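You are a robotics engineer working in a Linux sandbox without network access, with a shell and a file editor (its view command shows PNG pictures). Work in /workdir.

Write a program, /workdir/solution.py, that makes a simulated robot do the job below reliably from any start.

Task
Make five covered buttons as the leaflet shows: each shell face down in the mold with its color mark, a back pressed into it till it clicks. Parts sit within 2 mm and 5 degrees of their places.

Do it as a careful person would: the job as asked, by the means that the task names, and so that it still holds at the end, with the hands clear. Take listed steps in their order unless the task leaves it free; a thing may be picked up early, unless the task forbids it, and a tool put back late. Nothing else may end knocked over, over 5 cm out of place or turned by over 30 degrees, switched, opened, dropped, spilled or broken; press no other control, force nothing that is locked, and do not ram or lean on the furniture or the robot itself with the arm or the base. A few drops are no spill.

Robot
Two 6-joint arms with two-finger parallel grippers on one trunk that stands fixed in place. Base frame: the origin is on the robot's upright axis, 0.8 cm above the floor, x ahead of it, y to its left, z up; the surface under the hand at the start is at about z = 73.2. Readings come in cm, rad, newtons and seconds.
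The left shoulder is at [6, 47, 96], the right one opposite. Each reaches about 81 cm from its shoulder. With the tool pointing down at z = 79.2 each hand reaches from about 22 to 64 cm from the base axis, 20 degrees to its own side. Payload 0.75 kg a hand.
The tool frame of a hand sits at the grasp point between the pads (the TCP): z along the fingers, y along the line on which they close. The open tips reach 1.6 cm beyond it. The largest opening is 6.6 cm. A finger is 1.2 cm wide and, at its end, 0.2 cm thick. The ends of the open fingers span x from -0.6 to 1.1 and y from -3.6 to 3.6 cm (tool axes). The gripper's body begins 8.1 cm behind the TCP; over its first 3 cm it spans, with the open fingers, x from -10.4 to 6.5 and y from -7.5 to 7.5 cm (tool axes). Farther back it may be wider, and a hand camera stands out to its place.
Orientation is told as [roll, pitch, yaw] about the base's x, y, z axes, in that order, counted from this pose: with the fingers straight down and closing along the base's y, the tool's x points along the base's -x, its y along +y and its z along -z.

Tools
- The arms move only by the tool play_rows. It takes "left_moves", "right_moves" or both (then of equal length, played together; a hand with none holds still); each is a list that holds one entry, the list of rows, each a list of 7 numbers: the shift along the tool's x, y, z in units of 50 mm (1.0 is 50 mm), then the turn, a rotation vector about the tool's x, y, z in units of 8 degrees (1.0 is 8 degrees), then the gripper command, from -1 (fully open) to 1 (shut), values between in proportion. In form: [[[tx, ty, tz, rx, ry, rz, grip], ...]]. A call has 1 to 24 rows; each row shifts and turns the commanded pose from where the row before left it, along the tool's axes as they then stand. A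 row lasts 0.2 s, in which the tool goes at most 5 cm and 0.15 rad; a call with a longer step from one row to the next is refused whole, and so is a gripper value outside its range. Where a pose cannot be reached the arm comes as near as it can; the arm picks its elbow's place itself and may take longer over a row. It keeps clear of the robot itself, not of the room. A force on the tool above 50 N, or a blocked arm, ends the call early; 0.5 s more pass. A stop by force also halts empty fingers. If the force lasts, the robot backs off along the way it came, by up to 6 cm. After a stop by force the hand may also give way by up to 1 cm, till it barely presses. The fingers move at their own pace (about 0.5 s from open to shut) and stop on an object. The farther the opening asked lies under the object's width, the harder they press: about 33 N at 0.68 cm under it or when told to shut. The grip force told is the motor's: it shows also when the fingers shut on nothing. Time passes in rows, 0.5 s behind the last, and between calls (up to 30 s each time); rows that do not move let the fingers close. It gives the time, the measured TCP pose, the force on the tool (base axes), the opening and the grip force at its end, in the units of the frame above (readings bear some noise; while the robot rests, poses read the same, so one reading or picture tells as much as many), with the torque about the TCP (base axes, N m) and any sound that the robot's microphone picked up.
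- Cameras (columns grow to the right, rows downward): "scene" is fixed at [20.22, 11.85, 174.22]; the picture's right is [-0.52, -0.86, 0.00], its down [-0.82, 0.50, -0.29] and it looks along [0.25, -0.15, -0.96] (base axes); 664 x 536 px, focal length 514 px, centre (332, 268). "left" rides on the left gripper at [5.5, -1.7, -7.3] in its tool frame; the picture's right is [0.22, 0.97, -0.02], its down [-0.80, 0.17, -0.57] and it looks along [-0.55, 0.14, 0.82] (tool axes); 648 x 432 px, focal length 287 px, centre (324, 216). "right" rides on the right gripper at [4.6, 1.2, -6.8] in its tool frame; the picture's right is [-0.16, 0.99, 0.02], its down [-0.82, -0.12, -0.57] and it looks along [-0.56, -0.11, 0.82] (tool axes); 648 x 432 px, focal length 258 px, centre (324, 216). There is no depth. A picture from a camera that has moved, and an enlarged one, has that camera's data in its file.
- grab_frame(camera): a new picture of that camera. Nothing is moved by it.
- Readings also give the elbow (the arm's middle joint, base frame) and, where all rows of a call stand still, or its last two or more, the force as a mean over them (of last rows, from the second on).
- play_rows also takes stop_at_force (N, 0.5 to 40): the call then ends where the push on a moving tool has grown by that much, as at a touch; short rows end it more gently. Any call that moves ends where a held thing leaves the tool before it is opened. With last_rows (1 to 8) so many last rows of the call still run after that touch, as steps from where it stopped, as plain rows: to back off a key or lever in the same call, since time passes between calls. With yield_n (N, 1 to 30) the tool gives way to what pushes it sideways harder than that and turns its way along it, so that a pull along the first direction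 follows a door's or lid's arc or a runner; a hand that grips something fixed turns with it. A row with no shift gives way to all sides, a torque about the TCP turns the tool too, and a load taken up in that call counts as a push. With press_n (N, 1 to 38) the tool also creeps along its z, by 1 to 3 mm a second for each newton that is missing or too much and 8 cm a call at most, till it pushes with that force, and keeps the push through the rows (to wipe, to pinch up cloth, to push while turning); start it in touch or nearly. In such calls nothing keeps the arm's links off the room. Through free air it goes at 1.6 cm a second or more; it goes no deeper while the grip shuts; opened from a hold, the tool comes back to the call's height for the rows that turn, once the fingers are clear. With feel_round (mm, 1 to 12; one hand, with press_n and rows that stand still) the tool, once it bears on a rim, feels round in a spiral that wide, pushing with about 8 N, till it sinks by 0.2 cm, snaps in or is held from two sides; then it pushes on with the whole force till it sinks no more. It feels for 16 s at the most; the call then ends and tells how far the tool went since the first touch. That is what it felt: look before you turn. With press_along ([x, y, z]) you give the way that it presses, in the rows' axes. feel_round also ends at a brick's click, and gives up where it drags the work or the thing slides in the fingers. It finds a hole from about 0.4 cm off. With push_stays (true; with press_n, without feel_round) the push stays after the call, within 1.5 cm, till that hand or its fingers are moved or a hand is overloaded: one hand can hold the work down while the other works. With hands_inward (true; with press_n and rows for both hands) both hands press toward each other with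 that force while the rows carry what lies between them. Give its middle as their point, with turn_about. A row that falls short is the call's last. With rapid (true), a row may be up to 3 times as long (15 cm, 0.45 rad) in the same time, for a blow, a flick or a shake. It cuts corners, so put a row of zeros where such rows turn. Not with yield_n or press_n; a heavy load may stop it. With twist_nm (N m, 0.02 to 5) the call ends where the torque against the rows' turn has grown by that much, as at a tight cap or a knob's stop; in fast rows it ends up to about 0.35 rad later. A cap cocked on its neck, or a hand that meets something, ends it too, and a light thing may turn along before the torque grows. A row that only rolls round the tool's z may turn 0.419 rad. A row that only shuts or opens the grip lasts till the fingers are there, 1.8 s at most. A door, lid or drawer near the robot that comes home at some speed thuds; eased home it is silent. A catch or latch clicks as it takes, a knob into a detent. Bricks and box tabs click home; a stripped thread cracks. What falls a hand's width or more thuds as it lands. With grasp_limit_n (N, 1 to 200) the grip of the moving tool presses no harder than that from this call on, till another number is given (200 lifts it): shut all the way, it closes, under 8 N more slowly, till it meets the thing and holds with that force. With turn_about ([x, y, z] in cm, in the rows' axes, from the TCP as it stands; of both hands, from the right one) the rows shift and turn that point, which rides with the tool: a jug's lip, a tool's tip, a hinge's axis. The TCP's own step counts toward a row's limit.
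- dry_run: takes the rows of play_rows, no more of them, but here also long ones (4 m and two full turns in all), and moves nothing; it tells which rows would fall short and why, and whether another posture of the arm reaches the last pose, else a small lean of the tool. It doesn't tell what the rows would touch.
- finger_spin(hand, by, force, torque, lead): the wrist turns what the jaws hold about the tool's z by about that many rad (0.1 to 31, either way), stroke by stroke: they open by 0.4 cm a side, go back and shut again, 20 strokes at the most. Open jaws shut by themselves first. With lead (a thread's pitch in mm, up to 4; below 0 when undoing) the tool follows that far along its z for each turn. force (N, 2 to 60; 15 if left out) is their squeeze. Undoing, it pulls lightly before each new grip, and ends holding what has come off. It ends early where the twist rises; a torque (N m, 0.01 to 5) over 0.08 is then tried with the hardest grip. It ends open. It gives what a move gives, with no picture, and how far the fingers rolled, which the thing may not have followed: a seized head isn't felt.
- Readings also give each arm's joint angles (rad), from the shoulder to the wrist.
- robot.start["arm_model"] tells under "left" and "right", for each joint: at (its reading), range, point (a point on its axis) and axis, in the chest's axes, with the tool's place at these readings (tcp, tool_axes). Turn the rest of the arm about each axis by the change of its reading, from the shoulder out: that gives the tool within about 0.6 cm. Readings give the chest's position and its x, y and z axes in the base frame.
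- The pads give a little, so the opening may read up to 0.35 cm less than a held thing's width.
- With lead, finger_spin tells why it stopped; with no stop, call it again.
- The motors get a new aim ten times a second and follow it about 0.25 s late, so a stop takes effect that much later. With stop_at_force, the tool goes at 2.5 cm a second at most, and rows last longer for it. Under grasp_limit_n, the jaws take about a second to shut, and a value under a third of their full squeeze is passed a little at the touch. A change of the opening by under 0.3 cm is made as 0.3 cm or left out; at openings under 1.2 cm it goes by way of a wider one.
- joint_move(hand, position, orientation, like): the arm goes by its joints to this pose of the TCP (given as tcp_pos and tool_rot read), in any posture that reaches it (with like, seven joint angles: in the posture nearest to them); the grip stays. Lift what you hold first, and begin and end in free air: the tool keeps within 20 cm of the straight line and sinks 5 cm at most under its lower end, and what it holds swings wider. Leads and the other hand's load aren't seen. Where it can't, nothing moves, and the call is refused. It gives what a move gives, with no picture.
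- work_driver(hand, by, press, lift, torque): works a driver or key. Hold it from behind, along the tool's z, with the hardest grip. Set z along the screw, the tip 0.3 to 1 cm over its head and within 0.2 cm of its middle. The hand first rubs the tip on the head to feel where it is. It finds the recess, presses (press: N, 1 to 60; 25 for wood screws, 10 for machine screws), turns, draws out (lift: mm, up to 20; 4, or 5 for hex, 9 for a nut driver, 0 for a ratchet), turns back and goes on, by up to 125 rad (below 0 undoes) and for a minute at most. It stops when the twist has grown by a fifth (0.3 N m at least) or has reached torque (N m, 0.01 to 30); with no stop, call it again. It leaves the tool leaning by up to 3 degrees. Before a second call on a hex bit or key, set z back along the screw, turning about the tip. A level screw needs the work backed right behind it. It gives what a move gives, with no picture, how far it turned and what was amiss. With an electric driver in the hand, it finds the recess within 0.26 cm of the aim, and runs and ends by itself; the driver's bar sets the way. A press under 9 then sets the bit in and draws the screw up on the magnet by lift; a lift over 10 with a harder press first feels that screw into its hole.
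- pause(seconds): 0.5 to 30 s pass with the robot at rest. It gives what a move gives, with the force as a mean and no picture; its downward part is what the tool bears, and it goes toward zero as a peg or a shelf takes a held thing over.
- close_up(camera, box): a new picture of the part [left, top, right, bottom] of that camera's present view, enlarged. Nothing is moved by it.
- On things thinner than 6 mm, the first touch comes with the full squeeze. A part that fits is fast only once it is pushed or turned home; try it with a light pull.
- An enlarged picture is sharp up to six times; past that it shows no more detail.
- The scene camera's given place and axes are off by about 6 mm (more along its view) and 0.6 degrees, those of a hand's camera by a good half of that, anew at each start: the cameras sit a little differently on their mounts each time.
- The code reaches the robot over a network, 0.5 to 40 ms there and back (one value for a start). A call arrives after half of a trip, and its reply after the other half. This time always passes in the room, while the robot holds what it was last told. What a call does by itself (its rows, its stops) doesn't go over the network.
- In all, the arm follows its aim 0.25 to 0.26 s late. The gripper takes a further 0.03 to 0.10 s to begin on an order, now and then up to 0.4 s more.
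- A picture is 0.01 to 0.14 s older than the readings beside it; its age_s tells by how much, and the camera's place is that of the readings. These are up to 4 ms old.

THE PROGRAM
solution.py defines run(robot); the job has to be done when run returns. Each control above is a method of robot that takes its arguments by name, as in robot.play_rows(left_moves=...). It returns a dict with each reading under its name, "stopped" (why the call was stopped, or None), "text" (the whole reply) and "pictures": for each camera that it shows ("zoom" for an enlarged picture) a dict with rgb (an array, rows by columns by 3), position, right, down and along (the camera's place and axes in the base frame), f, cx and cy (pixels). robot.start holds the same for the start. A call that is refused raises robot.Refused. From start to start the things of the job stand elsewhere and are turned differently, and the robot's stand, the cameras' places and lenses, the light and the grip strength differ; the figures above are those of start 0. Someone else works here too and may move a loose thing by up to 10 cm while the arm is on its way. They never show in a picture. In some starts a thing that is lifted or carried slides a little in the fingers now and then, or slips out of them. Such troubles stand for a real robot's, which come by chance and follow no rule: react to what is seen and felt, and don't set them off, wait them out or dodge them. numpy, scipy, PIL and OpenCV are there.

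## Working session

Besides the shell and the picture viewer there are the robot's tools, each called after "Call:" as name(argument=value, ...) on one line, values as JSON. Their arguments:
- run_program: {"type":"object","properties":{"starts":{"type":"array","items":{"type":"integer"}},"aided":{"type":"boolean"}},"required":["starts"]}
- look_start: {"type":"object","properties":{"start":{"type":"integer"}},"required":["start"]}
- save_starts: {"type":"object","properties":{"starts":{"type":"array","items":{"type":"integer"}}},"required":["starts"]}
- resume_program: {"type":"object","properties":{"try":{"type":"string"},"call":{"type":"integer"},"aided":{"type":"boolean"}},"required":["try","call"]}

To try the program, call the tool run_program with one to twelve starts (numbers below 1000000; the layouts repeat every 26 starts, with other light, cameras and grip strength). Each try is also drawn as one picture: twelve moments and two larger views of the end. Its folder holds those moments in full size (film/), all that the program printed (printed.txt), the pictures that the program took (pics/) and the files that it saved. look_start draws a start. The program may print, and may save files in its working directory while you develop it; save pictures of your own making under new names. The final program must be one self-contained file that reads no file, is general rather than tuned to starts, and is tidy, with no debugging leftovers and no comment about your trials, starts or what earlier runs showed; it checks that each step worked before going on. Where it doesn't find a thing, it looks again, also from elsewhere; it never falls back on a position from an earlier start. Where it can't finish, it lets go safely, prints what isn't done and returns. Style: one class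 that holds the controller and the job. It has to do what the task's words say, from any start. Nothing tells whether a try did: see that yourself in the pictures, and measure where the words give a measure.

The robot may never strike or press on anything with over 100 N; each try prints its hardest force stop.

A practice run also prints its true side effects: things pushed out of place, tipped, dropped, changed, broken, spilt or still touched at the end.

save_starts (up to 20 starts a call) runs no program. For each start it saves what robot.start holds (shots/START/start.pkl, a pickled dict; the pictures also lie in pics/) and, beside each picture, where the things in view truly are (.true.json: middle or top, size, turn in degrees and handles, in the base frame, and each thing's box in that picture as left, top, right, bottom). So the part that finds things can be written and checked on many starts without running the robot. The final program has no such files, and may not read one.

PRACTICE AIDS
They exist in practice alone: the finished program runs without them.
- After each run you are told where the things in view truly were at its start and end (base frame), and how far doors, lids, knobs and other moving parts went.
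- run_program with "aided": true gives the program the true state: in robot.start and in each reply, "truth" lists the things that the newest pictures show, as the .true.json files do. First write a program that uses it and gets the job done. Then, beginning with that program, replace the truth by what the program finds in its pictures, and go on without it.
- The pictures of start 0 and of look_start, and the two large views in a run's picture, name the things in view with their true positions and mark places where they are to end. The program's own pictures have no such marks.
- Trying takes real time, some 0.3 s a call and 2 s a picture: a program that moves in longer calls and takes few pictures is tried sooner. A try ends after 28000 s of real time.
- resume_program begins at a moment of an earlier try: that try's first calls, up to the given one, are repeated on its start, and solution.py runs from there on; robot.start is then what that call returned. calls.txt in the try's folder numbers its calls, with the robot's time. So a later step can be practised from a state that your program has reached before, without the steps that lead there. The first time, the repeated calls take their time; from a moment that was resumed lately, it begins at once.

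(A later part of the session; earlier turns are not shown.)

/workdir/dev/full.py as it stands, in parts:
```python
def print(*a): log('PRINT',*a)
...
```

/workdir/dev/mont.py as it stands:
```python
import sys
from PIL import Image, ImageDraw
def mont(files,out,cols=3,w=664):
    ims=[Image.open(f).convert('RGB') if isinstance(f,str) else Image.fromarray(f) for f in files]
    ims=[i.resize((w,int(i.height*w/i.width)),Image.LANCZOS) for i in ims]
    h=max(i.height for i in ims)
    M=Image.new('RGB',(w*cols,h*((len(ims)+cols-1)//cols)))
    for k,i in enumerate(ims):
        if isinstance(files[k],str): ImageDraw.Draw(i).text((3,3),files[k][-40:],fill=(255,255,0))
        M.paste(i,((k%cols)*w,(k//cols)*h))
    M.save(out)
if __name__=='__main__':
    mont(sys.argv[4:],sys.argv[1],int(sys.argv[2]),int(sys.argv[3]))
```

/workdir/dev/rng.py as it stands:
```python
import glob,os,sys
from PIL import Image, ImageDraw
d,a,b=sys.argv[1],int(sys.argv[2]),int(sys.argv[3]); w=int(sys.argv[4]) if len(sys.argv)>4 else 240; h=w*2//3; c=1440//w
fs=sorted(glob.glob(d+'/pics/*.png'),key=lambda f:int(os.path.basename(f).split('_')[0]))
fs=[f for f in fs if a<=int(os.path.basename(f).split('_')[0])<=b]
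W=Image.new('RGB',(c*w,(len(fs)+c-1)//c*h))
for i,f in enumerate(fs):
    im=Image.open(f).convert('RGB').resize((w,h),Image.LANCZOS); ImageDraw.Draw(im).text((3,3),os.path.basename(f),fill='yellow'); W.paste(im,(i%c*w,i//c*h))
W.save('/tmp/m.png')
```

View /tmp/m.png

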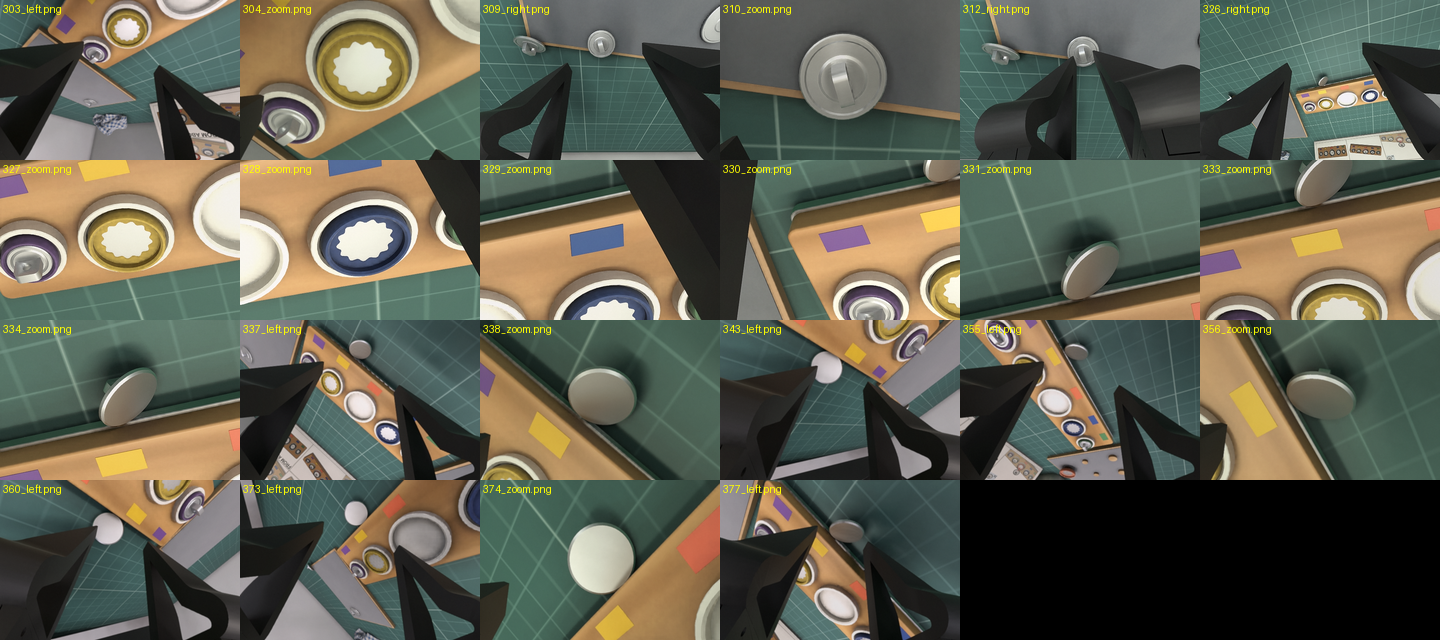

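```bash
cd /workdir && python3 dev/rng.py runs/071_start289 386 720 160; cat src/20_arm.py
```

```text
    # ------------------------------------------------------------------ arms

    def make_arm(self, name):
        """An arm's kinematic model, its camera's mount and its state."""
        start = self.robot.start
        model, chest = start["arm_model"][name], np.array(start["chest position"])
        arm = Record(name=name, side=1 if name == "left" else -1,
                     opening=OPEN, load=None, parked=False, sag=0, balked=[],
                     zero=np.array(model["at"])[JOINTS], limits=np.array(model["range"])[JOINTS],
                     points=np.array(model["point"])[JOINTS] + chest, axes=unit(np.array(model["axis"])[JOINTS]),
                     tool=pose(model["tcp"] + chest, turn_of(np.array(model["tool_axes"]).T)))
        view = self.as_view(start["pictures"][name])
        arm.mount, arm.half_view = inverse(arm.tool) @ view.pose, np.arctan(view.centre[1] / view.f)
        arm.eye = pose((0, 0, -TIP_BEYOND_TCP)) @ arm.mount
        arm.error, arm.doubt, arm.seen_at = np.zeros(15), ARM_DOUBT, arm.zero
        self.adopt_reading(arm)
        return arm

    def other(self, arm):
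        return self.arms[arm is self.arms[0]]

    @staticmethod
    def forward(arm, q):
        """The tool's pose as the robot reckons it, and its Jacobian."""
        T, axes, points = np.eye(4), np.empty((6, 3)), np.empty((6, 3))
        for i in range(6):
            axes[i], points[i] = T[:3, :3] @ arm.axes[i], apply(T, arm.points[i])
            T = T @ pose(turn=arm.axes[i] * (q[i] - arm.zero[i]))
            T[:3, 3] = points[i] - T[:3, :3] @ arm.points[i]
        T = T @ arm.tool
        return T, np.vstack([np.cross(axes, T[:3, 3] - points).T, axes.T])

    def true_forward(self, arm, q):
        """The hand's calibrated pose on the mat, and its Jacobian."""
        tool, J = self.forward(arm, q + arm.error[:6])
        tool = pose(arm.error[6:9]) @ self.base @ tool
        hand = tool @ nudged(arm.mount, arm.error[9:]) @ inverse(arm.eye)
        shifts, turns = self.base[:3, :3] @ J[:3], self.base[:3, :3] @ J[3:]
        return hand, np.vstack([shifts + np.cross(turns.T, hand[:3, 3] - tool[:3, 3]).T, turns])

    @staticmethod
    def solve(forward, arm, goal, q):
        """Joint angles near q for the goal, and by how much they miss it."""
        scale = np.array([1, 1, 1, 20, 20, 20.0])
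        for _ in range(25):
            T, J = forward(arm, q)
            miss, J = gap(T, goal) * scale, J * scale[:, None]
            if norm(miss) < 1e-3:
                break
            step = np.linalg.solve(J.T @ J + (0.01 + norm(miss)) * np.eye(6), J.T @ miss)
            q = q + step / max(1, np.abs(step).max() / 0.4)
        return q, norm(miss)

    def read_tool(self, arm):
        turn = Rotation.from_euler("xyz", self.reading[arm.name + "_tool_rot"]).as_rotvec()
        return pose(self.reading[arm.name + "_tcp_pos"], turn) @ DOWN

    def joints(self, arm, tool=None):
        """The joint angles, refined by the finer reading of the tool's pose."""
        rough = np.array(self.reading[arm.name + "_joint angles"])[JOINTS]
        return self.solve(self.forward, arm, self.read_tool(arm) if tool is None else tool, rough)[0]

    def hand(self, arm):
        return self.true_forward(arm, self.joints(arm))[0]

    def width(self, arm):
        return self.reading[arm.name + "_gripper_width"]

    def pressure(self, arm):
        return self.reading[arm.name + "_contact_force"][2]

    def adopt_reading(self, arm):
        """After a stop the commanded pose is the measured one."""
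        arm.sent, arm.aim = self.read_tool(arm), self.joints(arm)

    @staticmethod
    def angles(arm, tools):
        """The angles between the links, with the elbow up, for any array of tool poses."""
        upper, fore, hand = norm(np.diff(np.vstack([arm.points[[1, 2, 4]], arm.tool[:3, 3]]), axis=0))
        closing, pointing, tcp = np.moveaxis(tools[..., :3, 1:], -1, 0)
        out = tcp - hand * pointing - arm.points[1]
        span, bearing = norm(out), np.arctan2(out[..., 1], out[..., 0])
        slope = np.arcsin(out[..., 2] / span)
        rise, fall = (np.arccos(np.clip((a * a + span * span - b * b) / (2 * a * span), -1, 1))
                      for a, b in ((upper, fore), (fore, upper)))
        ahead = unit(out * (1, 1, 0))
        forearm = ahead * np.cos(slope - fall)[..., None] + UP * np.sin(slope - fall)[..., None]
        hinge = unit(np.cross(forearm, pointing))
        return np.stack([-arm.side * bearing, -slope - rise, rise + fall,
                         -arm.side * angle_about(forearm, np.cross(UP, ahead), hinge),
                         angle_about(hinge, forearm, pointing),
                         -arm.side * angle_about(pointing, hinge, closing)], axis=-1)

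    @staticmethod
    def room(arm, q):
        """How far the joints are from their limits."""
        return np.minimum(q - arm.limits[:, 0], arm.limits[:, 1] - q).min(axis=-1)

    def postures(self, arm, hands):
        """Joint angles for any array of hand poses, and by how much they stay within their ranges."""
        tools = inverse(pose(arm.error[6:9]) @ self.base) @ hands @ arm.eye @ inverse(nudged(arm.mount, arm.error[9:]))
        angles = self.angles(arm, tools) - arm.error[:6]
        q = angles + arm.zero - self.angles(arm, arm.tool)
        return q, np.minimum.reduce([self.room(arm, q), angles[..., 2] - 0.2, q[..., 4] - 0.25])

    def play(self, arm, aims, rest=1):
        """Sends the arm through these commanded joint angles, a row each. False if it was stopped."""
        way = [arm.aim]
        for aim in list(aims) + [aims[-1]] * rest:
            step = gap(self.forward(arm, way[-1])[0], self.forward(arm, aim)[0])
            way.extend(np.linspace(way[-1], aim, int(max(norm(step[:3]) / 4.7, norm(step[3:]) / 0.141)) + 2)[1:])
        for first in range(1, len(way), 24):
            rows, sent = [], arm.sent
            for aim in way[first:first + 24]:
                tool = self.forward(arm, aim)[0]
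                step, sent = inverse(sent) @ tool, tool
                row = np.r_[step[:3, 3] / 5, turn_of(step) / np.radians(8), 1 - 2 * arm.opening / OPEN]
                rows.append(np.round(row, 7).tolist())
            self.reading = self.robot.play_rows(**{arm.name + "_moves": [rows]})
            arm.sent, arm.aim = sent, aim
            self.clicked |= any(sound in self.reading["text"].partition("heard")[2] for sound in ("snap", "click"))
            if self.reading["stopped"]:
                self.adopt_reading(arm)
                return False
            if "out of reach" in self.reading["text"]:
                arm.balked.append(way[-1])
                self.renew_command(arm)
                return False
        return True

    def renew_command(self, arm):
        """Commands a known pose, a little above the hand, after rows have fallen short."""
        try:
            tool = raised(self.read_tool(arm), 1)
            self.reading = self.robot.joint_move(hand=arm.name, position=tool[:3, 3].tolist(),
                                                 orientation=list(self.reading[arm.name + "_tool_rot"]),
                                                 like=list(self.reading[arm.name + "_joint angles"]))
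            arm.sent, arm.aim = tool, self.joints(arm, tool)
        except self.robot.Refused:
            self.adopt_reading(arm)

    def glide(self, arm, aim, pace, rest=1):
        """Takes the command along a straight line to the aim, by pace cm a row at most."""
        begin, end = arm.sent[:3, 3], self.forward(arm, aim)[0][:3, 3]
        count = int(norm(end - begin) / pace) + 1
        while True:
            shares = np.linspace(0, 1, count + 1)[:, None]
            seeds = arm.aim + shares * (aim - arm.aim)
            tools = [self.forward(arm, q)[0] for q in seeds]
            widest = max(norm(gap(a, b)[3:]) for a, b in zip(tools, tools[1:]))
            if widest < 0.14:
                break
            count = int(count * widest / 0.14) + 1
        for tool, share in zip(tools, shares):
            tool[:3, 3] = begin + share * (end - begin)
        way = [self.solve(self.forward, arm, tool, q) + (q,) for tool, q in zip(tools[1:-1], seeds[1:-1])]
        straight = all(miss < 0.05 and self.room(arm, exact) > 0 for exact, miss, _ in way)
        return self.play(arm, [exact if straight else q for exact, _, q in way] + [aim], rest)

    def level_way(self, arm, begin, end):
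        """Joint angles, a row each, for a straight way on which the hand turns about the vertical; or None."""
        turn = yaw_of(end @ inverse(begin))
        lean = gap(spin(turn) @ begin, end)[3:]
        shift = end[:3, 3] - begin[:3, 3]
        for turn in (turn, turn - np.copysign(2 * np.pi, turn)):
            count = int(max(norm(shift) / PACE, (abs(turn) + norm(lean)) / 0.11)) + 1
            hands = [pose(begin[:3, 3] + share * shift) @ spin((share - 1) * turn) @ pose(turn=(share - 1) * lean)
                     @ pose(turn=turn_of(end)) for share in np.linspace(0, 1, count + 1)]
            q, room = self.postures(arm, np.array(hands))
            if room[1:].min() > -0.03 and np.abs(np.diff(q, axis=0)).max() < 0.5:
                return q[1:]
        return None

    def lead(self, arm):
        """How far the command lies below the hand, as an angle of the shoulder."""
        q = self.joints(arm)
        lifts = self.forward(arm, q)[1][2]
        return lifts @ (arm.aim - q) / lifts[1]

    def note_sag(self, arm, before):
        """Learns from a move up or down how far the shoulder sags."""
        shift = gap(before, self.hand(arm))
        if abs(shift[2]) > max(0.1, 0.7 * norm(shift[:2])):
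            usual = LAG_RISING[1] if shift[2] < 0 else LAG_FALLING[1] - .004
            arm.sag = np.clip(self.lead(arm) - usual, -.025, min(arm.sag + .004, .005))

    def move(self, arm, hand, rest=1):
        """Moves the hand to a pose, leading each joint by its friction."""
        goal, room = self.postures(arm, hand)
        if room < -0.12:
            raise Mishap(f"the {arm.name} arm cannot reach that far")
        goal, q, before = self.solve(self.true_forward, arm, hand, goal)[0], self.joints(arm), self.hand(arm)
        aim = goal + np.clip(arm.aim - q + 4 * (goal - q), LAG_FALLING, LAG_RISING)
        aim[1] += arm.sag
        way = self.level_way(arm, before, hand)
        if way is None or len(way) < 3:
            arrived = self.glide(arm, aim, PACE, rest)
        else:
            arrived = self.play(arm, way + np.linspace(arm.aim - q, aim - way[-1], len(way) + 1)[1:], rest)
        if not arrived:
            raise Mishap(f"the {arm.name} arm did not get there: {self.reading['stopped'] or 'out of reach'}")
        self.note_sag(arm, before)

    def settle(self, arm, hand, sideways, vertical, tries=10):
        """Brings the fingertips the last millimetres to a pose, asking less with each try. False if it fails."""
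        for count in range(tries + 1):
            now, J = self.true_forward(arm, self.joints(arm))
            miss = hand[:3, 3] - now[:3, 3]
            near = max(norm(miss[:2]) / sideways, abs(miss[2]) / vertical) < 1 + count / 8
            if near or count == tries or miss[2] < 0 and self.pressure(arm) > TOUCH:
                return near
            step = np.zeros(6)
            step[FINE_JOINTS] = 0.8 * np.linalg.solve(J[:3, FINE_JOINTS], miss)
            lead = self.lead(arm) - arm.sag
            if abs(step[1] * J[2, 1]) < vertical / 2:
                step[1] = 0
            elif step[1] > 0:
                step[1] += max(0, LAG_RISING[1] - .003 - lead)
            else:
                step[1] += min(-.002, LAG_FALLING[1] - lead)
            if not self.glide(arm, arm.aim + step, 0.6, rest=0):
                return False
            self.note_sag(arm, now)

    def grip(self, arm, opening, rows=2):
        arm.opening = float(np.clip(opening, 0, OPEN))
        return self.play(arm, [arm.aim], rows - 1)

    def shut_on(self, arm, width):
        """Shuts the fingers, whose pads give a little. False unless they stop on something of this width."""
        self.grip(arm, 0, 3)
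        return abs(self.width(arm) + 0.1 - width) < 0.22
```

View /tmp/m.png

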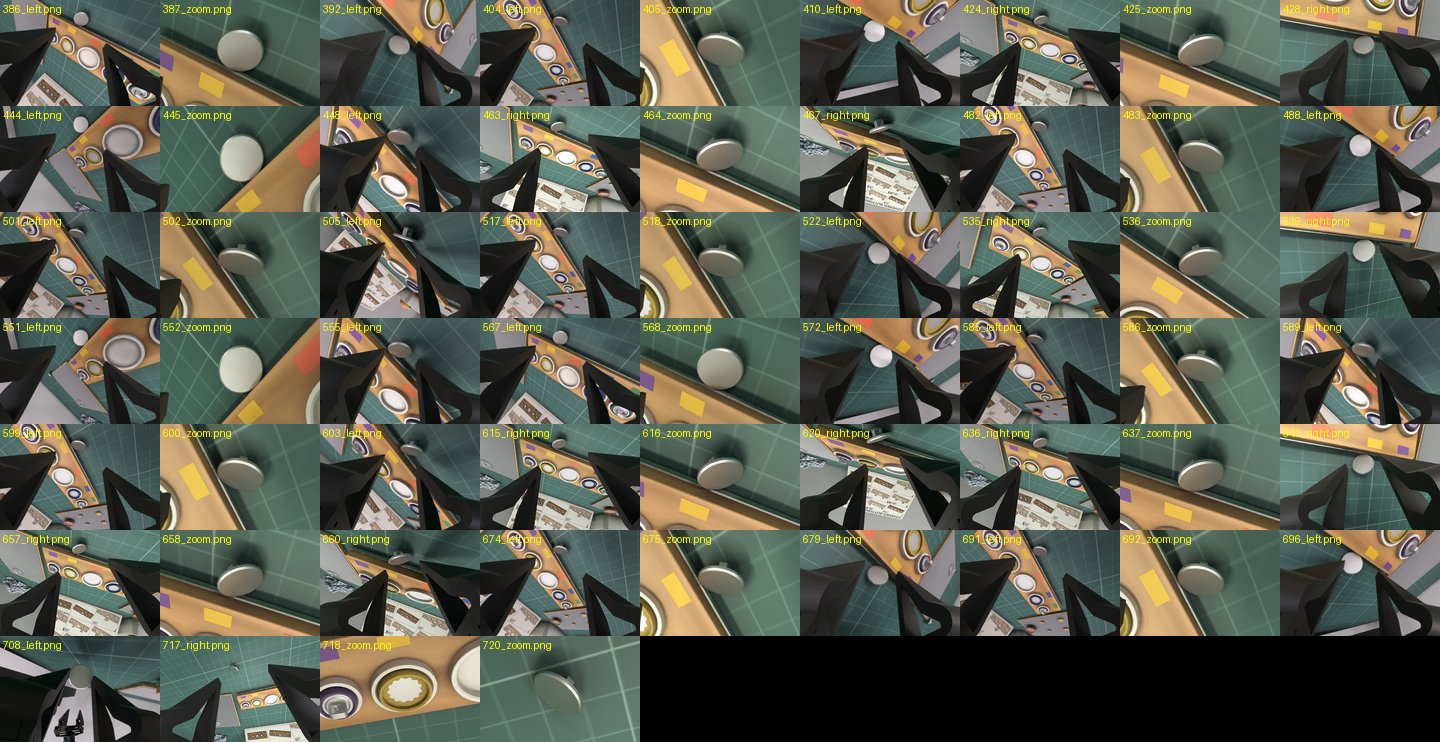

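```bash
cd /workdir && ls -t dev | head -30 && cat dev/build.sh && cat dev/full.py && grep -l "resume\|start.get" dev/*.py
```

```text
twist.py
full.py
reach2.py
t_yaw.py
t_281.py
res249b.py
t_249e.py
res249.py
t_249d.py
t_over3.py
t_249c.py
t_249b.py
t_249.py
inject.py
dead.py
t_dome3.py
t_dome4.py
t_dome2.py
t_dome.py
res224.py
t_224.py
t_224b.py
rng.py
short.py
t_far.py
sum.py
tail.py
t_trunk.py
trunk.py
t_cal4.py
cd /workdir; cat src/*.py dev/tail.py $1 > solution.py; python3 -m py_compile solution.py
def print(*a): log('PRINT',*a)
def fmt(x):
    if isinstance(x,np.ndarray): return show(x) if x.shape==(4,4) else str(x) if x.size<7 else '#'
    if isinstance(x,Record):
        d=vars(x)
        if 'kind' in d: return x.size+' '+x.kind
        if 'side' in d: return x.name
        if 'along' in d: return f'mold{x.along}'
        if 'rgb' in d: return f'v{d.get("n")}'
        if 'before' in d: return f'plan({x.arm.name} {x.cost:.1f} w{x.width:.1f} pitch{np.degrees(np.arcsin(-x.after[2,0])):.0f} skew{np.degrees(norm(gap(x.before,x.after)[3:])):.0f} z{x.after[2,3]:.2f} rest={bool(d.get("rest"))})'
        return '.'
    if callable(x): return ''
    if isinstance(x,(tuple,list)): return '('+' '.join(map(fmt,x))+')' if len(x)<5 else '*'
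    return f'{x:.2f}' if isinstance(x,(float,np.floating)) else str(x)
class Full(Logged):
    st=None; steps=[]
    def near(b,part,T):
        c=[t for t in b.robot.truth or [] if 'button '+part.kind in t['name']]
        if not c or T is None: return ''
        t=min(c,key=lambda t:norm(apply(b.base,t['centre'])[:2]-T[:2,3])); return f"true {apply(b.base,t['centre'])[:2]} d{t['size'][0]} yaw {t['yaw']+np.degrees(yaw_of(b.base)):.0f} tilt {t['tilt']}"
    def recognise(b,view,part,T,within,doubt,leans,turns):
        r=super().recognise(view,part,T,within,doubt,leans,turns)
        if getattr(b,'quiet',None) is not None and part.body is part.shape: b.quiet.append(r[1]); return r
        b.views[view.n].setdefault('rec',[]).append((part.kind,part.size,T,within,doubt,len(leans),r,b.scale))
        log('    rec',fmt(view),fmt(part),len(leans),fmt(r),b.near(part,r[0]) if r[1]>.35 else ''); return r
    def stays(b,arm,shape,T):
        r=super().stays(arm,shape,T); log('    stays',b.robot.n,r,'block' if arm.load else 'part',b.lastfit[1],gap(T,b.lastfit[0])[:3]); return r
    def fit(b,*a):
        b.lastfit=super().fit(*a); return b.lastfit
    def colour(b,*a):
        r=super().colour(*a); log('    colour',r); return r
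    def settle(b,arm,hand,*a):
        n=b.robot.n; b.st=[(b.joints(arm),arm.aim,gap(hand,b.hand(arm))[:3],b.true_forward(arm,b.joints(arm))[1][:3])]; b.steps.append((n,a,b.st)); r=super().settle(arm,hand,*a); b.st=None; log('    settle',b.robot.n,b.robot.n-n,gap(hand,b.hand(arm))[:3],'Fz',b.reading[arm.name+'_contact_force'][2]); return r
    def grip(b,arm,*a):
        r=super().grip(arm,*a); log('    grip',b.robot.n,b.width(arm),b.reading[arm.name+'_gripper_force']); return r
    def measure_load(b,arm,*a):
        b.quiet=[]; r=super().measure_load(arm,*a); g=gap(arm.load.planned,arm.load.held); p=arm.load.part; T=b.hand(arm)@inverse(arm.load.held)
        b.views[b.robot.n]['rec']=[(p.kind,p.size,p.pose,.9,.3,1,(T,max(b.quiet)),b.scale)]
        log('    held',b.robot.n,r,np.array(b.quiet),g[:3],np.round(np.degrees(g[3:])),show(T),b.near(p,T)); b.quiet=None; return r
    def play(b,arm,*a,**k):
        r=super().play(arm,*a,**k)
        if getattr(b,'tr',None): log('      sl',b.robot.n,show(b.hand(arm)),b.width(arm),b.reading[arm.name+'_contact_force'])
        if b.st: b.st.append((b.joints(arm),arm.aim))
        if getattr(b,'tgt',None) is not None and b.reading[arm.name+'_contact_force'][2]>5: log('      press',b.robot.n,gap(b.tgt,b.hand(arm))[:3],b.reading[arm.name+'_contact_force'])
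        return r
    def bring_over(b,*a):
        b.tgt=None; b.tgt=super().bring_over(*a); return b.tgt
    def let_go(b,*a):
        b.tgt=None; return super().let_go(*a)
    def slide_block(b,*a):
        log('SLIDE n=%d'%b.robot.n,show(b.block)); b.tr=1
        try: super().slide_block(*a)
        finally: b.tr=None
        log('SLID n=%d'%b.robot.n,show(b.block))
    def install(b,arm,mold):
        p=arm.load.part; super().install(arm,mold); log('  SEATED',fmt(p),fmt(mold),show(inverse(b.seat(mold,p.kind))@p.pose))
def wrap(name,pre):
    def f(b,*a,**k):
        if pre: log(f'{name} n={b.robot.n} t={b.reading["t"]:.0f} cpu={time.process_time():.0f}',*map(fmt,a))
        r=getattr(ButtonMaker,name)(b,*a,**k)
        if not pre: log('   ',name,b.robot.n,*[fmt(x) for x in a if not isinstance(x,np.ndarray)],'->',fmt(r))
        return r
    setattr(Full,name,f)
for n in 'complete take set_down press_back seat_shell scan find_block refind_block straighten review drop_off'.split(): wrap(n,1)
for n in 'route fit_block spot_block calibrate_fingers'.split(): wrap(n,0)
def run(robot):
    b=Full(robot)
    try: b.attempt(b.work); b.finish()
    except Exception: log(traceback.format_exc())
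    log('END',f'{b.scale:.4f}',[t['size'] for t in robot.start.get('truth') or [] if t['name']=='mold block'],[(bool(m.shell),bool(m.back)) for m in b.molds]); b.dump(); pickle.dump(b.steps,open('steps.pkl','wb'))
dev/full.py
dev/tail.py
```

```bash
cd /workdir && sed -n 275,345p runs/071_start289/calls.txt | awk '{printf "%s:%s:%s  ", $1,$2,$4} END {print ""}'; cat src/15_init.py; sed -n 75,170p src/30_mat.py
```

```text
275:289.8:grab_frame  276:289.9:close_up  277:291.6:play_rows  278:291.7:grab_frame  279:292.5:play_rows  280:293.4:play_rows  281:294.2:play_rows  282:294.9:play_rows  283:295.6:play_rows  284:296.8:play_rows  285:297.9:play_rows  286:299.3:play_rows  287:300.2:play_rows  288:305.6:play_rows  289:307.2:play_rows  290:311.2:play_rows  291:311.2:grab_frame  292:312.5:close_up  293:315.7:close_up  294:319.0:close_up  295:321.6:close_up  296:323.3:close_up  297:326.8:close_up  298:327.9:close_up  299:333.9:play_rows  300:337.6:play_rows  301:337.7:grab_frame  302:337.8:close_up  303:343.2:play_rows  304:346.2:play_rows  305:347.1:play_rows  306:347.1:grab_frame  307:348.6:play_rows  308:349.3:play_rows  309:350.3:play_rows  310:351.1:play_rows  311:352.0:play_rows  312:353.2:play_rows  313:353.9:play_rows  314:355.0:play_rows  315:360.4:play_rows  316:364.1:play_rows  317:364.1:grab_frame  318:364.2:close_up  319:369.7:play_rows  320:373.1:play_rows  321:374.3:play_rows  322:374.3:grab_frame  323:375.5:play_rows  324:376.4:play_rows  325:377.2:play_rows  326:377.9:play_rows  327:378.7:play_rows  328:379.6:play_rows  329:380.7:play_rows  330:381.5:play_rows  331:382.8:play_rows  332:388.3:play_rows  333:389.6:play_rows  334:389.6:grab_frame  335:389.7:close_up  336:393.5:play_rows  337:394.7:play_rows  338:394.7:grab_frame  339:395.5:play_rows  340:396.5:play_rows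  341:397.2:play_rows  342:398.1:play_rows  343:399.6:play_rows  344:400.4:play_rows  345:401.7:play_rows  
    def __init__(self, robot):
        self.robot, self.reading, self.clicked = robot, robot.start, False
        self.random, self.scale = np.random.default_rng(0), 1.0
        self.base, self.arms, self.block, self.home = None, [], None, None
        self.molds = [Record(size=size, along=along, mark=None, shell=None, back=None, placing=None, checked=False)
                      for size, along in MOLDS]
        self.mishaps = 0
        self.loose, self.bad_spots, self.disturbed, self.last_seen = [], [], False, None
            miss = (normals * sight).sum(axis=1) * pixels
            J = np.hstack([np.outer(outward, UP) - across * sight[:, 2:], np.cross(sight, normals)])
            T = nudged(T, robust_step(J * pixels[:, None], miss, weight, width))
        good = np.abs(miss) < 0.7
        if good.mean() < 0.6 or min(len(set(number[good & (axis == a)])) for a in (0, 1)) < 3:
            return None
        return T

    def find_mat(self):
        """The pose of the robot's base on the mat, from whichever camera sees enough of its lines."""
        for name in ("scene", "left", "right"):
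            view = self.as_view(self.robot.start["pictures"][name])
            told, lines = view.pose, self.mat_lines(view)
            normals = lines[1] @ told[:3, :3].T
            yaw = np.angle(np.sum(lines[2] * np.exp(4j * np.arctan2(normals[:, 1], normals[:, 0])))) / 4
            for turn in (0, .01, -.01, .02, -.02):
                view.pose = raised(spin(turn - yaw) @ told, -MAT_HEIGHT)
                found = self.register(view, lines, 0.01 if name == "scene" else 0.08, 1.3)
                if found is not None:
                    base = spin(yaw_of(found @ inverse(told)))
                    return pose(np.r_[(found - base @ told)[:2, 3], -MAT_HEIGHT]) @ base
        raise Mishap("the cutting mat is not in view")

    def calibrate(self, arm, view):
        """Registers a hand picture to the mat and updates the arm's error from it (Kalman filter)."""
        q = self.joints(arm, view.pose @ inverse(arm.mount))
        travel = min(norm(q - arm.seen_at), 1.0) + 0.01
        doubt = arm.doubt + travel * np.diag([.002] * 6 + [.06] * 3 + [0] * 6) ** 2
        before = arm.error

        def camera(error):
            arm.error = error
            return self.true_forward(arm, q)[0] @ arm.eye

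        def linearised(error):
            others = [camera(error + 1e-4 * e) for e in np.eye(15)]
            T = camera(error)
            return T, np.array([gap(T, other) for other in others]).T / 1e-4

        view.pose, H = linearised(before)
        noise = np.diag([.01] * 3 + [.0006] * 3) ** 2
        expected = H @ doubt @ H.T + 6 * noise
        spread = np.sqrt(np.diag(expected))
        found = self.register(view, self.mat_lines(view), spread[3:].max(), spread[2])
        if found is None:
            return
        cells = [pose((x, y, 0)) @ found for x, y in product((-CELL, 0, CELL), repeat=2)]
        misses = np.array([gap(view.pose, T) for T in cells])
        surprise = np.sqrt((misses @ inverse(expected) * misses).sum(axis=1))
        if surprise.min() > BELIEVABLE:
            return
        if np.sum(surprise < BELIEVABLE) > 1:       # it could be over any of several cells: count them anew from here
            doubt[6:8, 6:8] += (4 * CELL) ** 2 * np.eye(2)
        found = cells[surprise.argmin()]
        for _ in range(3):
            T, H = linearised(arm.error)
            gain = doubt @ H.T @ inverse(H @ doubt @ H.T + noise)
            arm.error = before + gain @ (gap(T, found) + H @ (arm.error - before))
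        arm.doubt, arm.seen_at, view.pose, view.registered = doubt - gain @ H @ doubt, q, found, True

    def centre_base(self):
        """Puts the base where both arms have found their stand to be."""
        shift = np.mean([arm.error[6:8] for arm in self.arms], axis=0)
        self.base = pose((*shift, 0)) @ self.base
        for arm in self.arms:
            arm.error[6:8] -= shift

    def look(self, arm):
        """A picture from the hand's camera, with its true pose."""
        view = self.as_view(self.robot.grab_frame(camera=arm.name)["pictures"][arm.name])
        self.calibrate(arm, view)
        self.mask_fingers(arm, view)
        return view

    def zoom(self, arm, wide, centre, radius):
        """An enlarged picture of a ball about the centre; the arm still stands as for the wide picture."""
        size = np.array(wide.rgb.shape[1::-1])
        outline = project(wide, centre + radius * unit(np.array(list(product((-1.0, 0, 1), repeat=3)))))
        span = np.round(size * np.clip((np.ptp(outline, axis=0) / size).max(), 1 / 6, 0.8)).astype(int)
        corner = np.clip(project(wide, centre) - span / 2, 0, size - span).astype(int)
        reply = self.robot.close_up(camera=arm.name, box=np.r_[corner, corner + span].tolist())
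        view = self.as_view(reply["pictures"]["zoom"])
        view.pose = self.true_forward(arm, self.joints(arm, view.pose @ inverse(arm.mount)))[0] @ arm.eye
        self.mask_fingers(arm, view)
        return view

    @staticmethod
    def top_view(view, size=700, grain=0.1):
        """The picture as a camera in the same place would take it that looks straight down."""
        top = Record(pose=pose(view.pose[:3, 3]) @ DOWN, f=view.pose[2, 3] / grain, centre=0, fields={})
        top.centre = size / 2 - project(top, apply(view.pose, 15 * UP) * (1, 1, 0))
        lens, old_lens = (np.array([[v.f, 0, v.centre[0]], [0, v.f, v.centre[1]], [0, 0, 1]]) for v in (top, view))
        warp = lens @ top.pose[:3, :3].T @ view.pose[:3, :3] @ inverse(old_lens)
        top.rgb = cv2.warpPerspective(view.rgb, warp, (size, size), None, cv2.INTER_CUBIC, cv2.BORDER_REPLICATE)
        top.seen = cv2.warpPerspective(1 - view.hidden, warp, (size, size)).astype(np.float32)
        return top
```

```bash
cd /workdir && cat > solution.py <<'E'
def run(robot):
    r=robot.start
    for k in r:
        if k.startswith('left_'): print(k,r[k])
    a=robot.grab_frame(camera='left')
    for t in a.get('truth') or []:
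        if 'medium button back' in t['name']: print(t)
    robot.close_up(camera='left',box=[160,40,480,253])
E
```

```text
(no output)
```

Call:
resume_program(try="071_start289", call=312, aided=true)

```text
start 289: the program ran to its end; ended at 353 s after 2 calls; force stops 0; side effects: the hand isn't clear of cb back blue; picture: runs/072_start289/film.png
truly, at the start (base frame, cm): mold block middle [44.3, 3.9, 74.6], turned -82.0 degrees; button shell middle [46.4, 32.6, 75.3], turned -82.0 degrees; button shell middle [39.7, 24.2, 75.3], turned -82.0 degrees; button shell middle [54.3, 29.1, 75.3], turned -82.0 degrees; button shell middle [38.7, 31.6, 75.3], turned -82.0 degrees; button shell middle [47.4, 25.2, 75.3], turned -82.0 degrees; small button back middle [66.2, -17.0, 74.7], turned -67.0 degrees; medium button back middle [49.9, -30.1, 74.7], turned 116.0 degrees; large button back middle [62.2, -25.6, 74.7], turned -38.0 degrees; medium button back middle [41.9, -31.8, 74.5], turned 123.0 degrees; small button back middle [55.9, -28.7, 74.7], turned 131.0 degrees; backs board middle [53.9, -21.8, 73.6], turned -89.0 degrees; shell board middle [46.3, 30.9, 73.9], turned -82.0 degrees
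truly, at the end (base frame, cm): mold block middle [44.3, 3.9, 74.6], turned -82.0 degrees; button shell middle [43.6, 15.2, 75.9], turned -99.0 degrees; button shell middle [44.3, 10.2, 75.9], turned -79.0 degrees; button shell middle [54.3, 29.1, 75.3], turned -82.0 degrees; button shell middle [45.9, -2.2, 75.9], turned -170.0 degrees; button shell middle [46.6, -7.1, 75.9], turned 137.0 degrees; small button back middle [43.6, 15.2, 76.7], turned -83.0 degrees; medium button back middle [38.8, -2.3, 73.9], turned 63.0 degrees; large button back middle [62.2, -25.6, 74.7], turned -38.0 degrees; medium button back middle [41.9, -31.8, 74.5], turned 123.0 degrees; small button back middle [46.6, -7.1, 76.7], turned -82.0 degrees; backs board middle [53.9, -21.8, 73.6], turned -89.0 degrees; shell board middle [46.3, 30.9, 73.9], turned -82.0 degrees; button leaflet middle [77.0, 11.2, 85.9], turned -82.0 degrees
left_tcp_pos [38.68, -1.64, 76.15]
left_tool_rot [0.494, -0.094, -2.606]
left_contact_force [0.8, -3.2, -6.5]
left_mean force [1.33, -2.51, -6.45]
left_torque [-0.02, -0.15, -0.01]
left_gripper_width 5.1
left_gripper_force 0.1
left_joint angles [0.935, 0.81, 0.0, 1.435, 0.312, 0.429, -1.901]
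left_elbow [21.3, 26.21, 112.41]
{'name': 'medium button back', 'centre': [38.8, -2.3, 73.9], 'size': [3.2, 3.2, 1.3], 'yaw': 63.0, 'tilt': 139, 'foot_top_z': [72.3, 75.4]}
{'name': 'medium button back', 'centre': [41.9, -31.8, 74.5], 'size': [3.2, 3.2, 1.3], 'yaw': 123.0, 'tilt': 38, 'foot_top_z': [72.7, 76.4]}
```

Call:
resume_program(try="071_start289", call=310, aided=true)

```text
start 289: the program ran to its end; ended at 351 s after 2 calls; force stops 0; side effects: the hand isn't clear of cb block; picture: runs/073_start289/film.png
truly, at the start (base frame, cm): mold block middle [44.3, 3.9, 74.6], turned -82.0 degrees; button shell middle [46.4, 32.6, 75.3], turned -82.0 degrees; button shell middle [39.7, 24.2, 75.3], turned -82.0 degrees; button shell middle [54.3, 29.1, 75.3], turned -82.0 degrees; button shell middle [38.7, 31.6, 75.3], turned -82.0 degrees; button shell middle [47.4, 25.2, 75.3], turned -82.0 degrees; small button back middle [66.2, -17.0, 74.7], turned -67.0 degrees; medium button back middle [49.9, -30.1, 74.7], turned 116.0 degrees; large button back middle [62.2, -25.6, 74.7], turned -38.0 degrees; medium button back middle [41.9, -31.8, 74.5], turned 123.0 degrees; small button back middle [55.9, -28.7, 74.7], turned 131.0 degrees; backs board middle [53.9, -21.8, 73.6], turned -89.0 degrees; shell board middle [46.3, 30.9, 73.9], turned -82.0 degrees
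truly, at the end (base frame, cm): mold block middle [44.3, 3.9, 74.6], turned -82.0 degrees; button shell middle [43.6, 15.2, 75.9], turned -99.0 degrees; button shell middle [44.3, 10.2, 75.9], turned -79.0 degrees; button shell middle [54.3, 29.1, 75.3], turned -82.0 degrees; button shell middle [45.9, -2.2, 75.9], turned -170.0 degrees; button shell middle [46.6, -7.1, 75.9], turned 137.0 degrees; small button back middle [43.6, 15.2, 76.7], turned -83.0 degrees; medium button back middle [38.8, -2.3, 73.9], turned 63.0 degrees; large button back middle [62.2, -25.6, 74.7], turned -38.0 degrees; medium button back middle [41.9, -31.8, 74.5], turned 123.0 degrees; small button back middle [46.6, -7.1, 76.7], turned -82.0 degrees; backs board middle [53.9, -21.8, 73.6], turned -89.0 degrees; shell board middle [46.3, 30.9, 73.9], turned -82.0 degrees; button leaflet middle [77.0, 11.2, 85.9], turned -82.0 degrees
left_tcp_pos [38.56, -1.4, 75.93]
left_tool_rot [0.478, -0.093, -2.6]
left_contact_force [-8.3, 10.5, 10.0]
left_torque [0.36, 0.32, -0.03]
left_gripper_width 4.42
left_gripper_force 0.6
left_joint angles [0.935, 0.812, 0.0, 1.435, 0.297, 0.44, -1.881]
left_elbow [21.3, 26.21, 112.31]
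{'name': 'medium button back', 'centre': [38.8, -2.3, 73.9], 'size': [3.2, 3.2, 1.3], 'yaw': 63.0, 'tilt': 139, 'foot_top_z': [72.3, 75.4]}
{'name': 'medium button back', 'centre': [41.9, -31.8, 74.5], 'size': [3.2, 3.2, 1.3], 'yaw': 123.0, 'tilt': 38, 'foot_top_z': [72.7, 76.4]}
```

```bash
cd /workdir && ls runs/073_start289/pics runs/073_start289/film && sed -n 60,95p src/12_shapes.py && sed -n 50,62p src/10_math.py
```

```text
runs/073_start289/film:
00_0s.png
01_19s.png
02_46s.png
03_64s.png
04_90s.png
05_109s.png
06_140s.png
07_165s.png
08_209s.png
09_246s.png
10_306s.png
11_351s.png

runs/073_start289/pics:
349_left.json
349_left.png
350_zoom.json
350_zoom.png

def shank_shape():
    x, y, z = SHANK * (0.5, 0.5, 1)
    edges = []
    for a, b in product((-1, 1), repeat=2):
        edges += [line((a * x, b * y, 0), (a * x, b * y, z - 0.2), face) for face in ((a, 0, 0), (0, b, 0))]
        edges.append(line((0, b * y, z), (a * (x - 0.2), b * y, z), UP))
        edges.append(line((0, b * y, 0), (a * x, b * y, 0), (0, b, 0), 4))
    return np.vstack(edges)


def finger_corners(side, width, length):
    """A fingertip's corners, indexed by tip or root, inner or outer face, far or camera's side."""
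    tip = np.array([[(x, side * (width / 2 + y), 0) for x in (-0.5, 0.5)] for y in (0, 0.14)])
    taper = np.array([[(x, side * y, -1) for x in (-0.37, 0.19)] for y in (0.1, 0.44)])
    return np.stack([tip, tip + length * taper])


def fingers_shape(width):
    edges = []
    for side in (-1, 1):
        tip, root = finger_corners(side, width, 1.2)
        edges += [line(tip[0, 0], tip[0, 1], -UP), line(tip[0, 0], root[0, 0], -UP), line(tip[1, 1], root[1, 1], -UP)]
    return np.vstack(edges)


# Turns about the vertical, and tilts away from it, that are tried in planning and in recognising.
SPINS = np.array([spin(k * np.pi / 12) for k in range(24)])
LEANS = [np.eye(4)] + [pose(turn=(tilt * np.cos(way), tilt * np.sin(way), 0))
                       for tilt, count in ((0.3, 6), (0.55, 12), (0.75, 14), (0.93, 16))
                       for way in np.arange(count) * 2 * np.pi / count]


class ButtonMaker:
    """Controls the two arms, finds the things with the hands' cameras, and does the job."""

def gap(A, B):
    """The step that nudges A into B."""
    return np.r_[B[:3, 3] - A[:3, 3], turn_of(B[:3, :3] @ A[:3, :3].T)]


def apart(A, B):
    """The level distance between two poses."""
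    return norm(A[:2, 3] - B[:2, 3])


def beside(points, T, half, radius):
    """The level distance of points from an upright box at pose T with these half sides and round corners."""
    return norm(np.maximum(np.abs(apply(inverse(T), points)[..., :2]) - half, 0)) - radius
```

View /workdir/runs/073_start289/film.png

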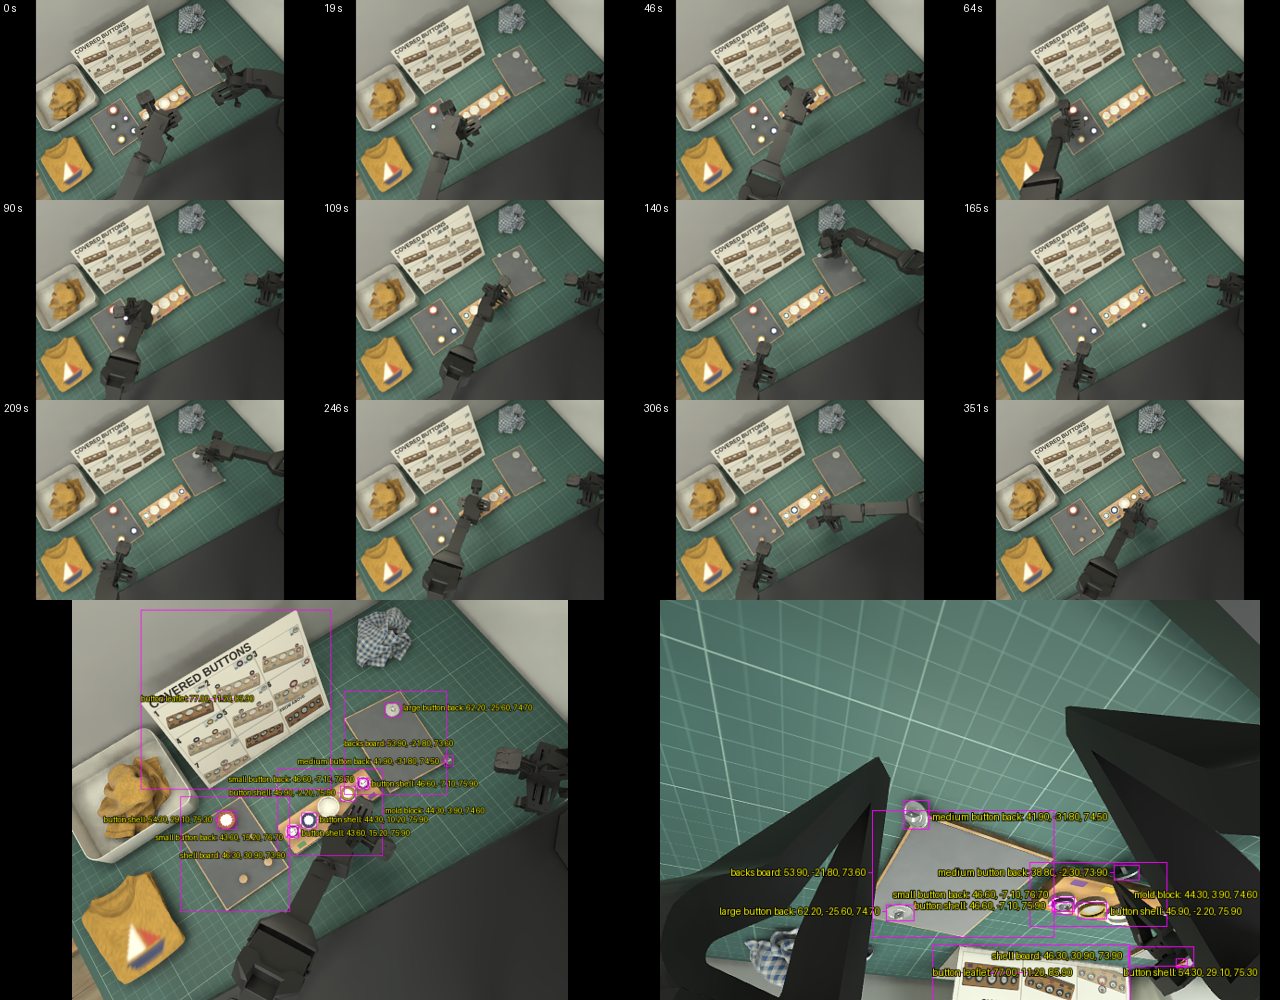

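```bash
cd /workdir && cp solution_v071.py solution.py && cat dev/res249b.py && echo ------- && cat dev/tail.py && echo ------- && cat dev/t_249e.py && ls shots | head -40 | tr '\n' ' '
```

```text
class Res(Full):
    def make_arm(b,name):
        a=super().make_arm(name); b.renew_command(a); return a
    def fill(b):
        for m in b.molds:
            if m.size!='large':
                m.shell=b.make_part('shell',m.size)
                if m.along!=-6.2: m.back=b.make_part('back',m.size)
    def find_block(b):
        b.scale=.93; b.fill(); super().find_block(); b.fill(); b.disturbed=True
    def centre_base(b):
        super().centre_base(); b.last_seen=b.block@pose((0,-7,6))
        for m in b.molds:
            if m.back:
                p,m.back=m.back,None; p.pose=b.seat(m,'back')@spin(np.pi/2)
                plan=b.plan(p,p.pose,Record(poses=p.pose[None],costs=np.zeros(1),margin=.055)); m.back=p; log('placing',fmt(m),fmt(plan))
                m.placing=(plan.arm,Record(part=p,held=plan.after,width=plan.width),inverse(b.block)@p.pose@spin(-.14)@plan.after)
def run(robot):
    b=Res(robot)
    b.robot.start=pickle.load(open('/workdir/shots/249/start.pkl','rb'))
    try: b.attempt(b.work); b.finish()
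    except Exception: log(traceback.format_exc())
    log('END',[(bool(m.shell),bool(m.back)) for m in b.molds]); b.dump()
-------


import pickle, time, traceback
np.set_printoptions(precision=2, suppress=True, linewidth=170)
_f = open("log.txt", "w") if __name__ != "lib" else None
def log(*a):
    if _f is None: return print(*a)
    _f.write(" ".join(f"{x:.2f}" if isinstance(x, (float, np.floating)) else str(x) for x in a) + "\n"); _f.flush()
def ori(p, yaw=0, pitch=0, roll=0):
    return pose(p) @ spin(np.radians(yaw)) @ pose(turn=(0, -np.radians(pitch), 0)) @ pose(turn=(np.radians(roll), 0, 0)) @ DOWN
def show(T): return f"{T[:3,3]} yaw {np.degrees(yaw_of(T)):.1f} tilt {np.degrees(tilt_of(T)):.1f}"
class Tap:
    def __init__(s, robot): s._r = robot; s.n = 0; s.start = robot.start; s.Refused = robot.Refused; s.truth = robot.start.get("truth")
    def __getattr__(s, name):
        def f(**k):
            r = getattr(s._r, name)(**k); s.n += 1
            s.truth = r.get("truth", s.truth)
            extra = [l for l in r["text"].split("\n") if name == "play_rows" and l.split(":")[0] not in s.start and "allow" not in l and "mean force" not in l and "stops so far" not in l]
            if r["stopped"] or extra: log("  !! call", s.n, r["stopped"], [e for e in extra if e != r["stopped"]])
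            return r
        return f
class Logged(ButtonMaker):
    def __init__(s, robot):
        s.views = {}
        super().__init__(Tap(robot))
    def keep(s, arm, v):
        v.n = s.robot.n
        s.views[v.n] = dict(pose=v.pose.copy(), f=v.f, centre=v.centre, arm=arm.name, width=s.width(arm), eye=arm.eye.copy(), truth=s.robot.truth)
    def look(s, arm):
        pred = s.hand(arm) @ arm.eye
        v = super().look(arm); v.sure = v.registered; s.keep(arm, v); g = gap(pred, v.pose)
        if not v.sure or norm(g[:3]) > .12: log("  look", v.n, arm.name, "sure", v.sure, g[:3], np.degrees(g[3:]))
        return v
    def zoom(s, arm, wide, c, r):
        v = super().zoom(arm, wide, c, r)
        s.keep(arm, v)
        return v
    def dump(s): pickle.dump(dict(views=s.views, base=s.base, arms=s.arms, start={k: v for k, v in s.robot.start.items()}), open("views.pkl", "wb"))
-------
from t_249b import *
for m in b.molds:
    if m.size!='large':
        m.shell=b.make_part('shell',m.size)
        if m.along!=-6.2: m.back=b.make_part('back',m.size)
for n in (438,462,579,651,673,457,500,514,516,551):
    v=view(n); ray=v.pose[:3,:3]@np.r_[(324,216)-v.centre,v.f]; e=v.pose[:3,3]; T=pose(e+ray*(1-e[2])/ray[2])
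    b.loose=[]; b.missing=lambda k:['medium','small','large']; b.identify(v,'back',T)
    print(n,[(p.name,p.overturned,show(p.pose)) for p in b.loose],end=' ')
    if b.loose: r=b.route(b.loose[0],b.molds[3]); print(r.arm.name,round(r.cost),'pitch %.0f'%np.degrees(np.arcsin(-r.after[2,0])),end='')
    print()
0 1 10 11 12 13 14 15 16 17 18 19 2 20 21 22 23 24 249 25 26 27 28 29 3 30 31 4 5 6 7 8 9 
```

```bash
cd /workdir && cat src/*.py | cmp - solution.py && echo same && cat dev/t_249b.py && echo ---- && cat dev/t_249.py && echo ---- && cat dev/lib.py 2>/dev/null | head -20; cat runs/073_start289/pics/349_left.json
```

```text
same
from t_249 import *
P,b.arms=pickle.load(open('/tmp/p249.pkl','rb'))
def view(n):
    f,a,T,_=P[n]; v=raw(f); v.pose=T; b.mask_fingers(b.arms[a=='right'],v); v.n=n; return v
v=view(433); b.block,b.scale=b.spot_block(v,[.93,1,1.07]); T=b.block; eye=v.pose[:3,3]
for doubt in (.5,.3,.2,.1):
    T,share=best_of(b.fit_block([v],T,doubt) for _ in range(3)); g=eye[2]/(eye[2]-T[2,3]+MOLD_TOP*b.scale); T,b.scale=pose((g-1)*(T[:3,3]-eye))@T,b.scale*g
b.block=b.home=T
true=pose(apply(b.base,(49.4-56.2,-1.8-4.1,0))*(1,1,0)-b.base[:3,3]*(1,1,0)+T[:3,3]*(1,1,0)+(0,0,1.1))
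b.disturbed=True; b.last_seen=None; b.missing=lambda k:['medium']
if __name__=='__main__':
  print(show(T),b.scale,show(true)); ims=[]
  for n in P:
    if n<415 or 'zoom' not in P[n][0]: continue
    v=view(n); c=project(v,true[:3,3])
    if norm(c-(324,216))>130: continue
    part=b.make_part('back','medium',True); part.pose,share=b.recognise(v,part,true,1.5,1.,LEANS,part.turns)
    face=apply(part.pose,np.vstack([ring(k*part.radius,0)[:,0] for k in (.2,.4,.7)]))
    print(n,'over',b.over_block(along_sight(v,true,MOLD_TOP)),'share %.2f'%share,show(part.pose),'mottle %.3f colour %.3f'%(b.shades(v,face).std(axis=0).max(),norm(b.colour(v,face))))
    ims.append(draw(v,part.shape,part.pose,txt=str(n)))
  mont(ims[:12],'/tmp/m.png',4,340)
----
from lib import *
RUN='/workdir/runs/049_start249'
class O(ButtonMaker):
    def joints(b,arm,tool=None):
        if tool is None: return arm.zero
        q=b.angles(arm,tool)+arm.zero-b.angles(arm,arm.tool); return b.solve(b.forward,arm,tool,q)[0]
    def width(b,arm): return 6.6
num=lambda f:int(os.path.basename(f).split('_')[0])
fs=sorted(glob.glob(RUN+'/pics/*.png'),key=num)
def raw(f):
    j=json.load(open(f[:-3]+'json')); j['rgb']=np.array(Image.open(f).convert('RGB')); return ButtonMaker.as_view(j)
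b=O(Record(start=pickle.load(open('/workdir/shots/249/start.pkl','rb'))))
b.base=b.find_mat(); b.arms=[b.make_arm('left'),b.make_arm('right')]
if __name__=='__main__':
    P={}; arm=None
    for f in fs:
        if num(f)==0 or num(f)>760: continue
        v=raw(f)
        if 'zoom' not in f:
            arm=b.arms['right' in f]; b.calibrate(arm,v)
        else: v.pose=b.true_forward(arm,b.joints(arm,v.pose@inverse(arm.mount)))[0]@arm.eye
        P[num(f)]=(f,arm.name,v.pose,v.registered)
    pickle.dump((P,b.arms),open('/tmp/p249.pkl','wb'))
    print([(n,p[3]) for n,p in P.items() if 'zoom' not in p[0] and not p[3]],[a.error[6:9] for a in b.arms])
----
import sys, glob, pickle, json, os
sys.path.insert(0,'/workdir/dev')
from mont import mont
from PIL import Image
_src=''.join(open(f).read() for f in sorted(glob.glob('/workdir/src/*.py')))+open('/workdir/dev/tail.py').read()
_n=__name__; __name__='lib'
open('/tmp/libsrc.py','w').write(_src)
exec(compile(_src,'/tmp/libsrc.py','exec'))
def load_run(d):
    D=pickle.load(open(d+'/views.pkl','rb')); V={}
    files=sorted(f for f in glob.glob(d+'/pics/*.png') if not os.path.basename(f).startswith('000'))
    files.sort(key=lambda f:int(os.path.basename(f).split('_')[0]))
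    assert len(files)>=len(D['views']),(len(files),len(D['views']))
    for (n,v),f in zip(sorted(D['views'].items()),files):
        V[n]=Record(**v,file=f,n=n)
    return D,V
def pic(v):
    v.rgb=np.array(Image.open(v.file).convert('RGB'))
    v.hidden=None; v.slopes=None; v.fields={}
    return v
{"position": [40.88, 5.82, 80.96], "right": [0.7423, -0.5404, 0.3962], "down": [-0.6016, -0.277, 0.7492], "along": [-0.2951, -0.7945, -0.5307], "f": 316.9, "cx": 324.0, "cy": 216.0, "age_s": 0.1}
```

Call:
save_starts(starts=[289])

```text
shots/289: start.pkl, pics/000_scene.true.json, pics/000_right.true.json, pics/000_left.true.json
```

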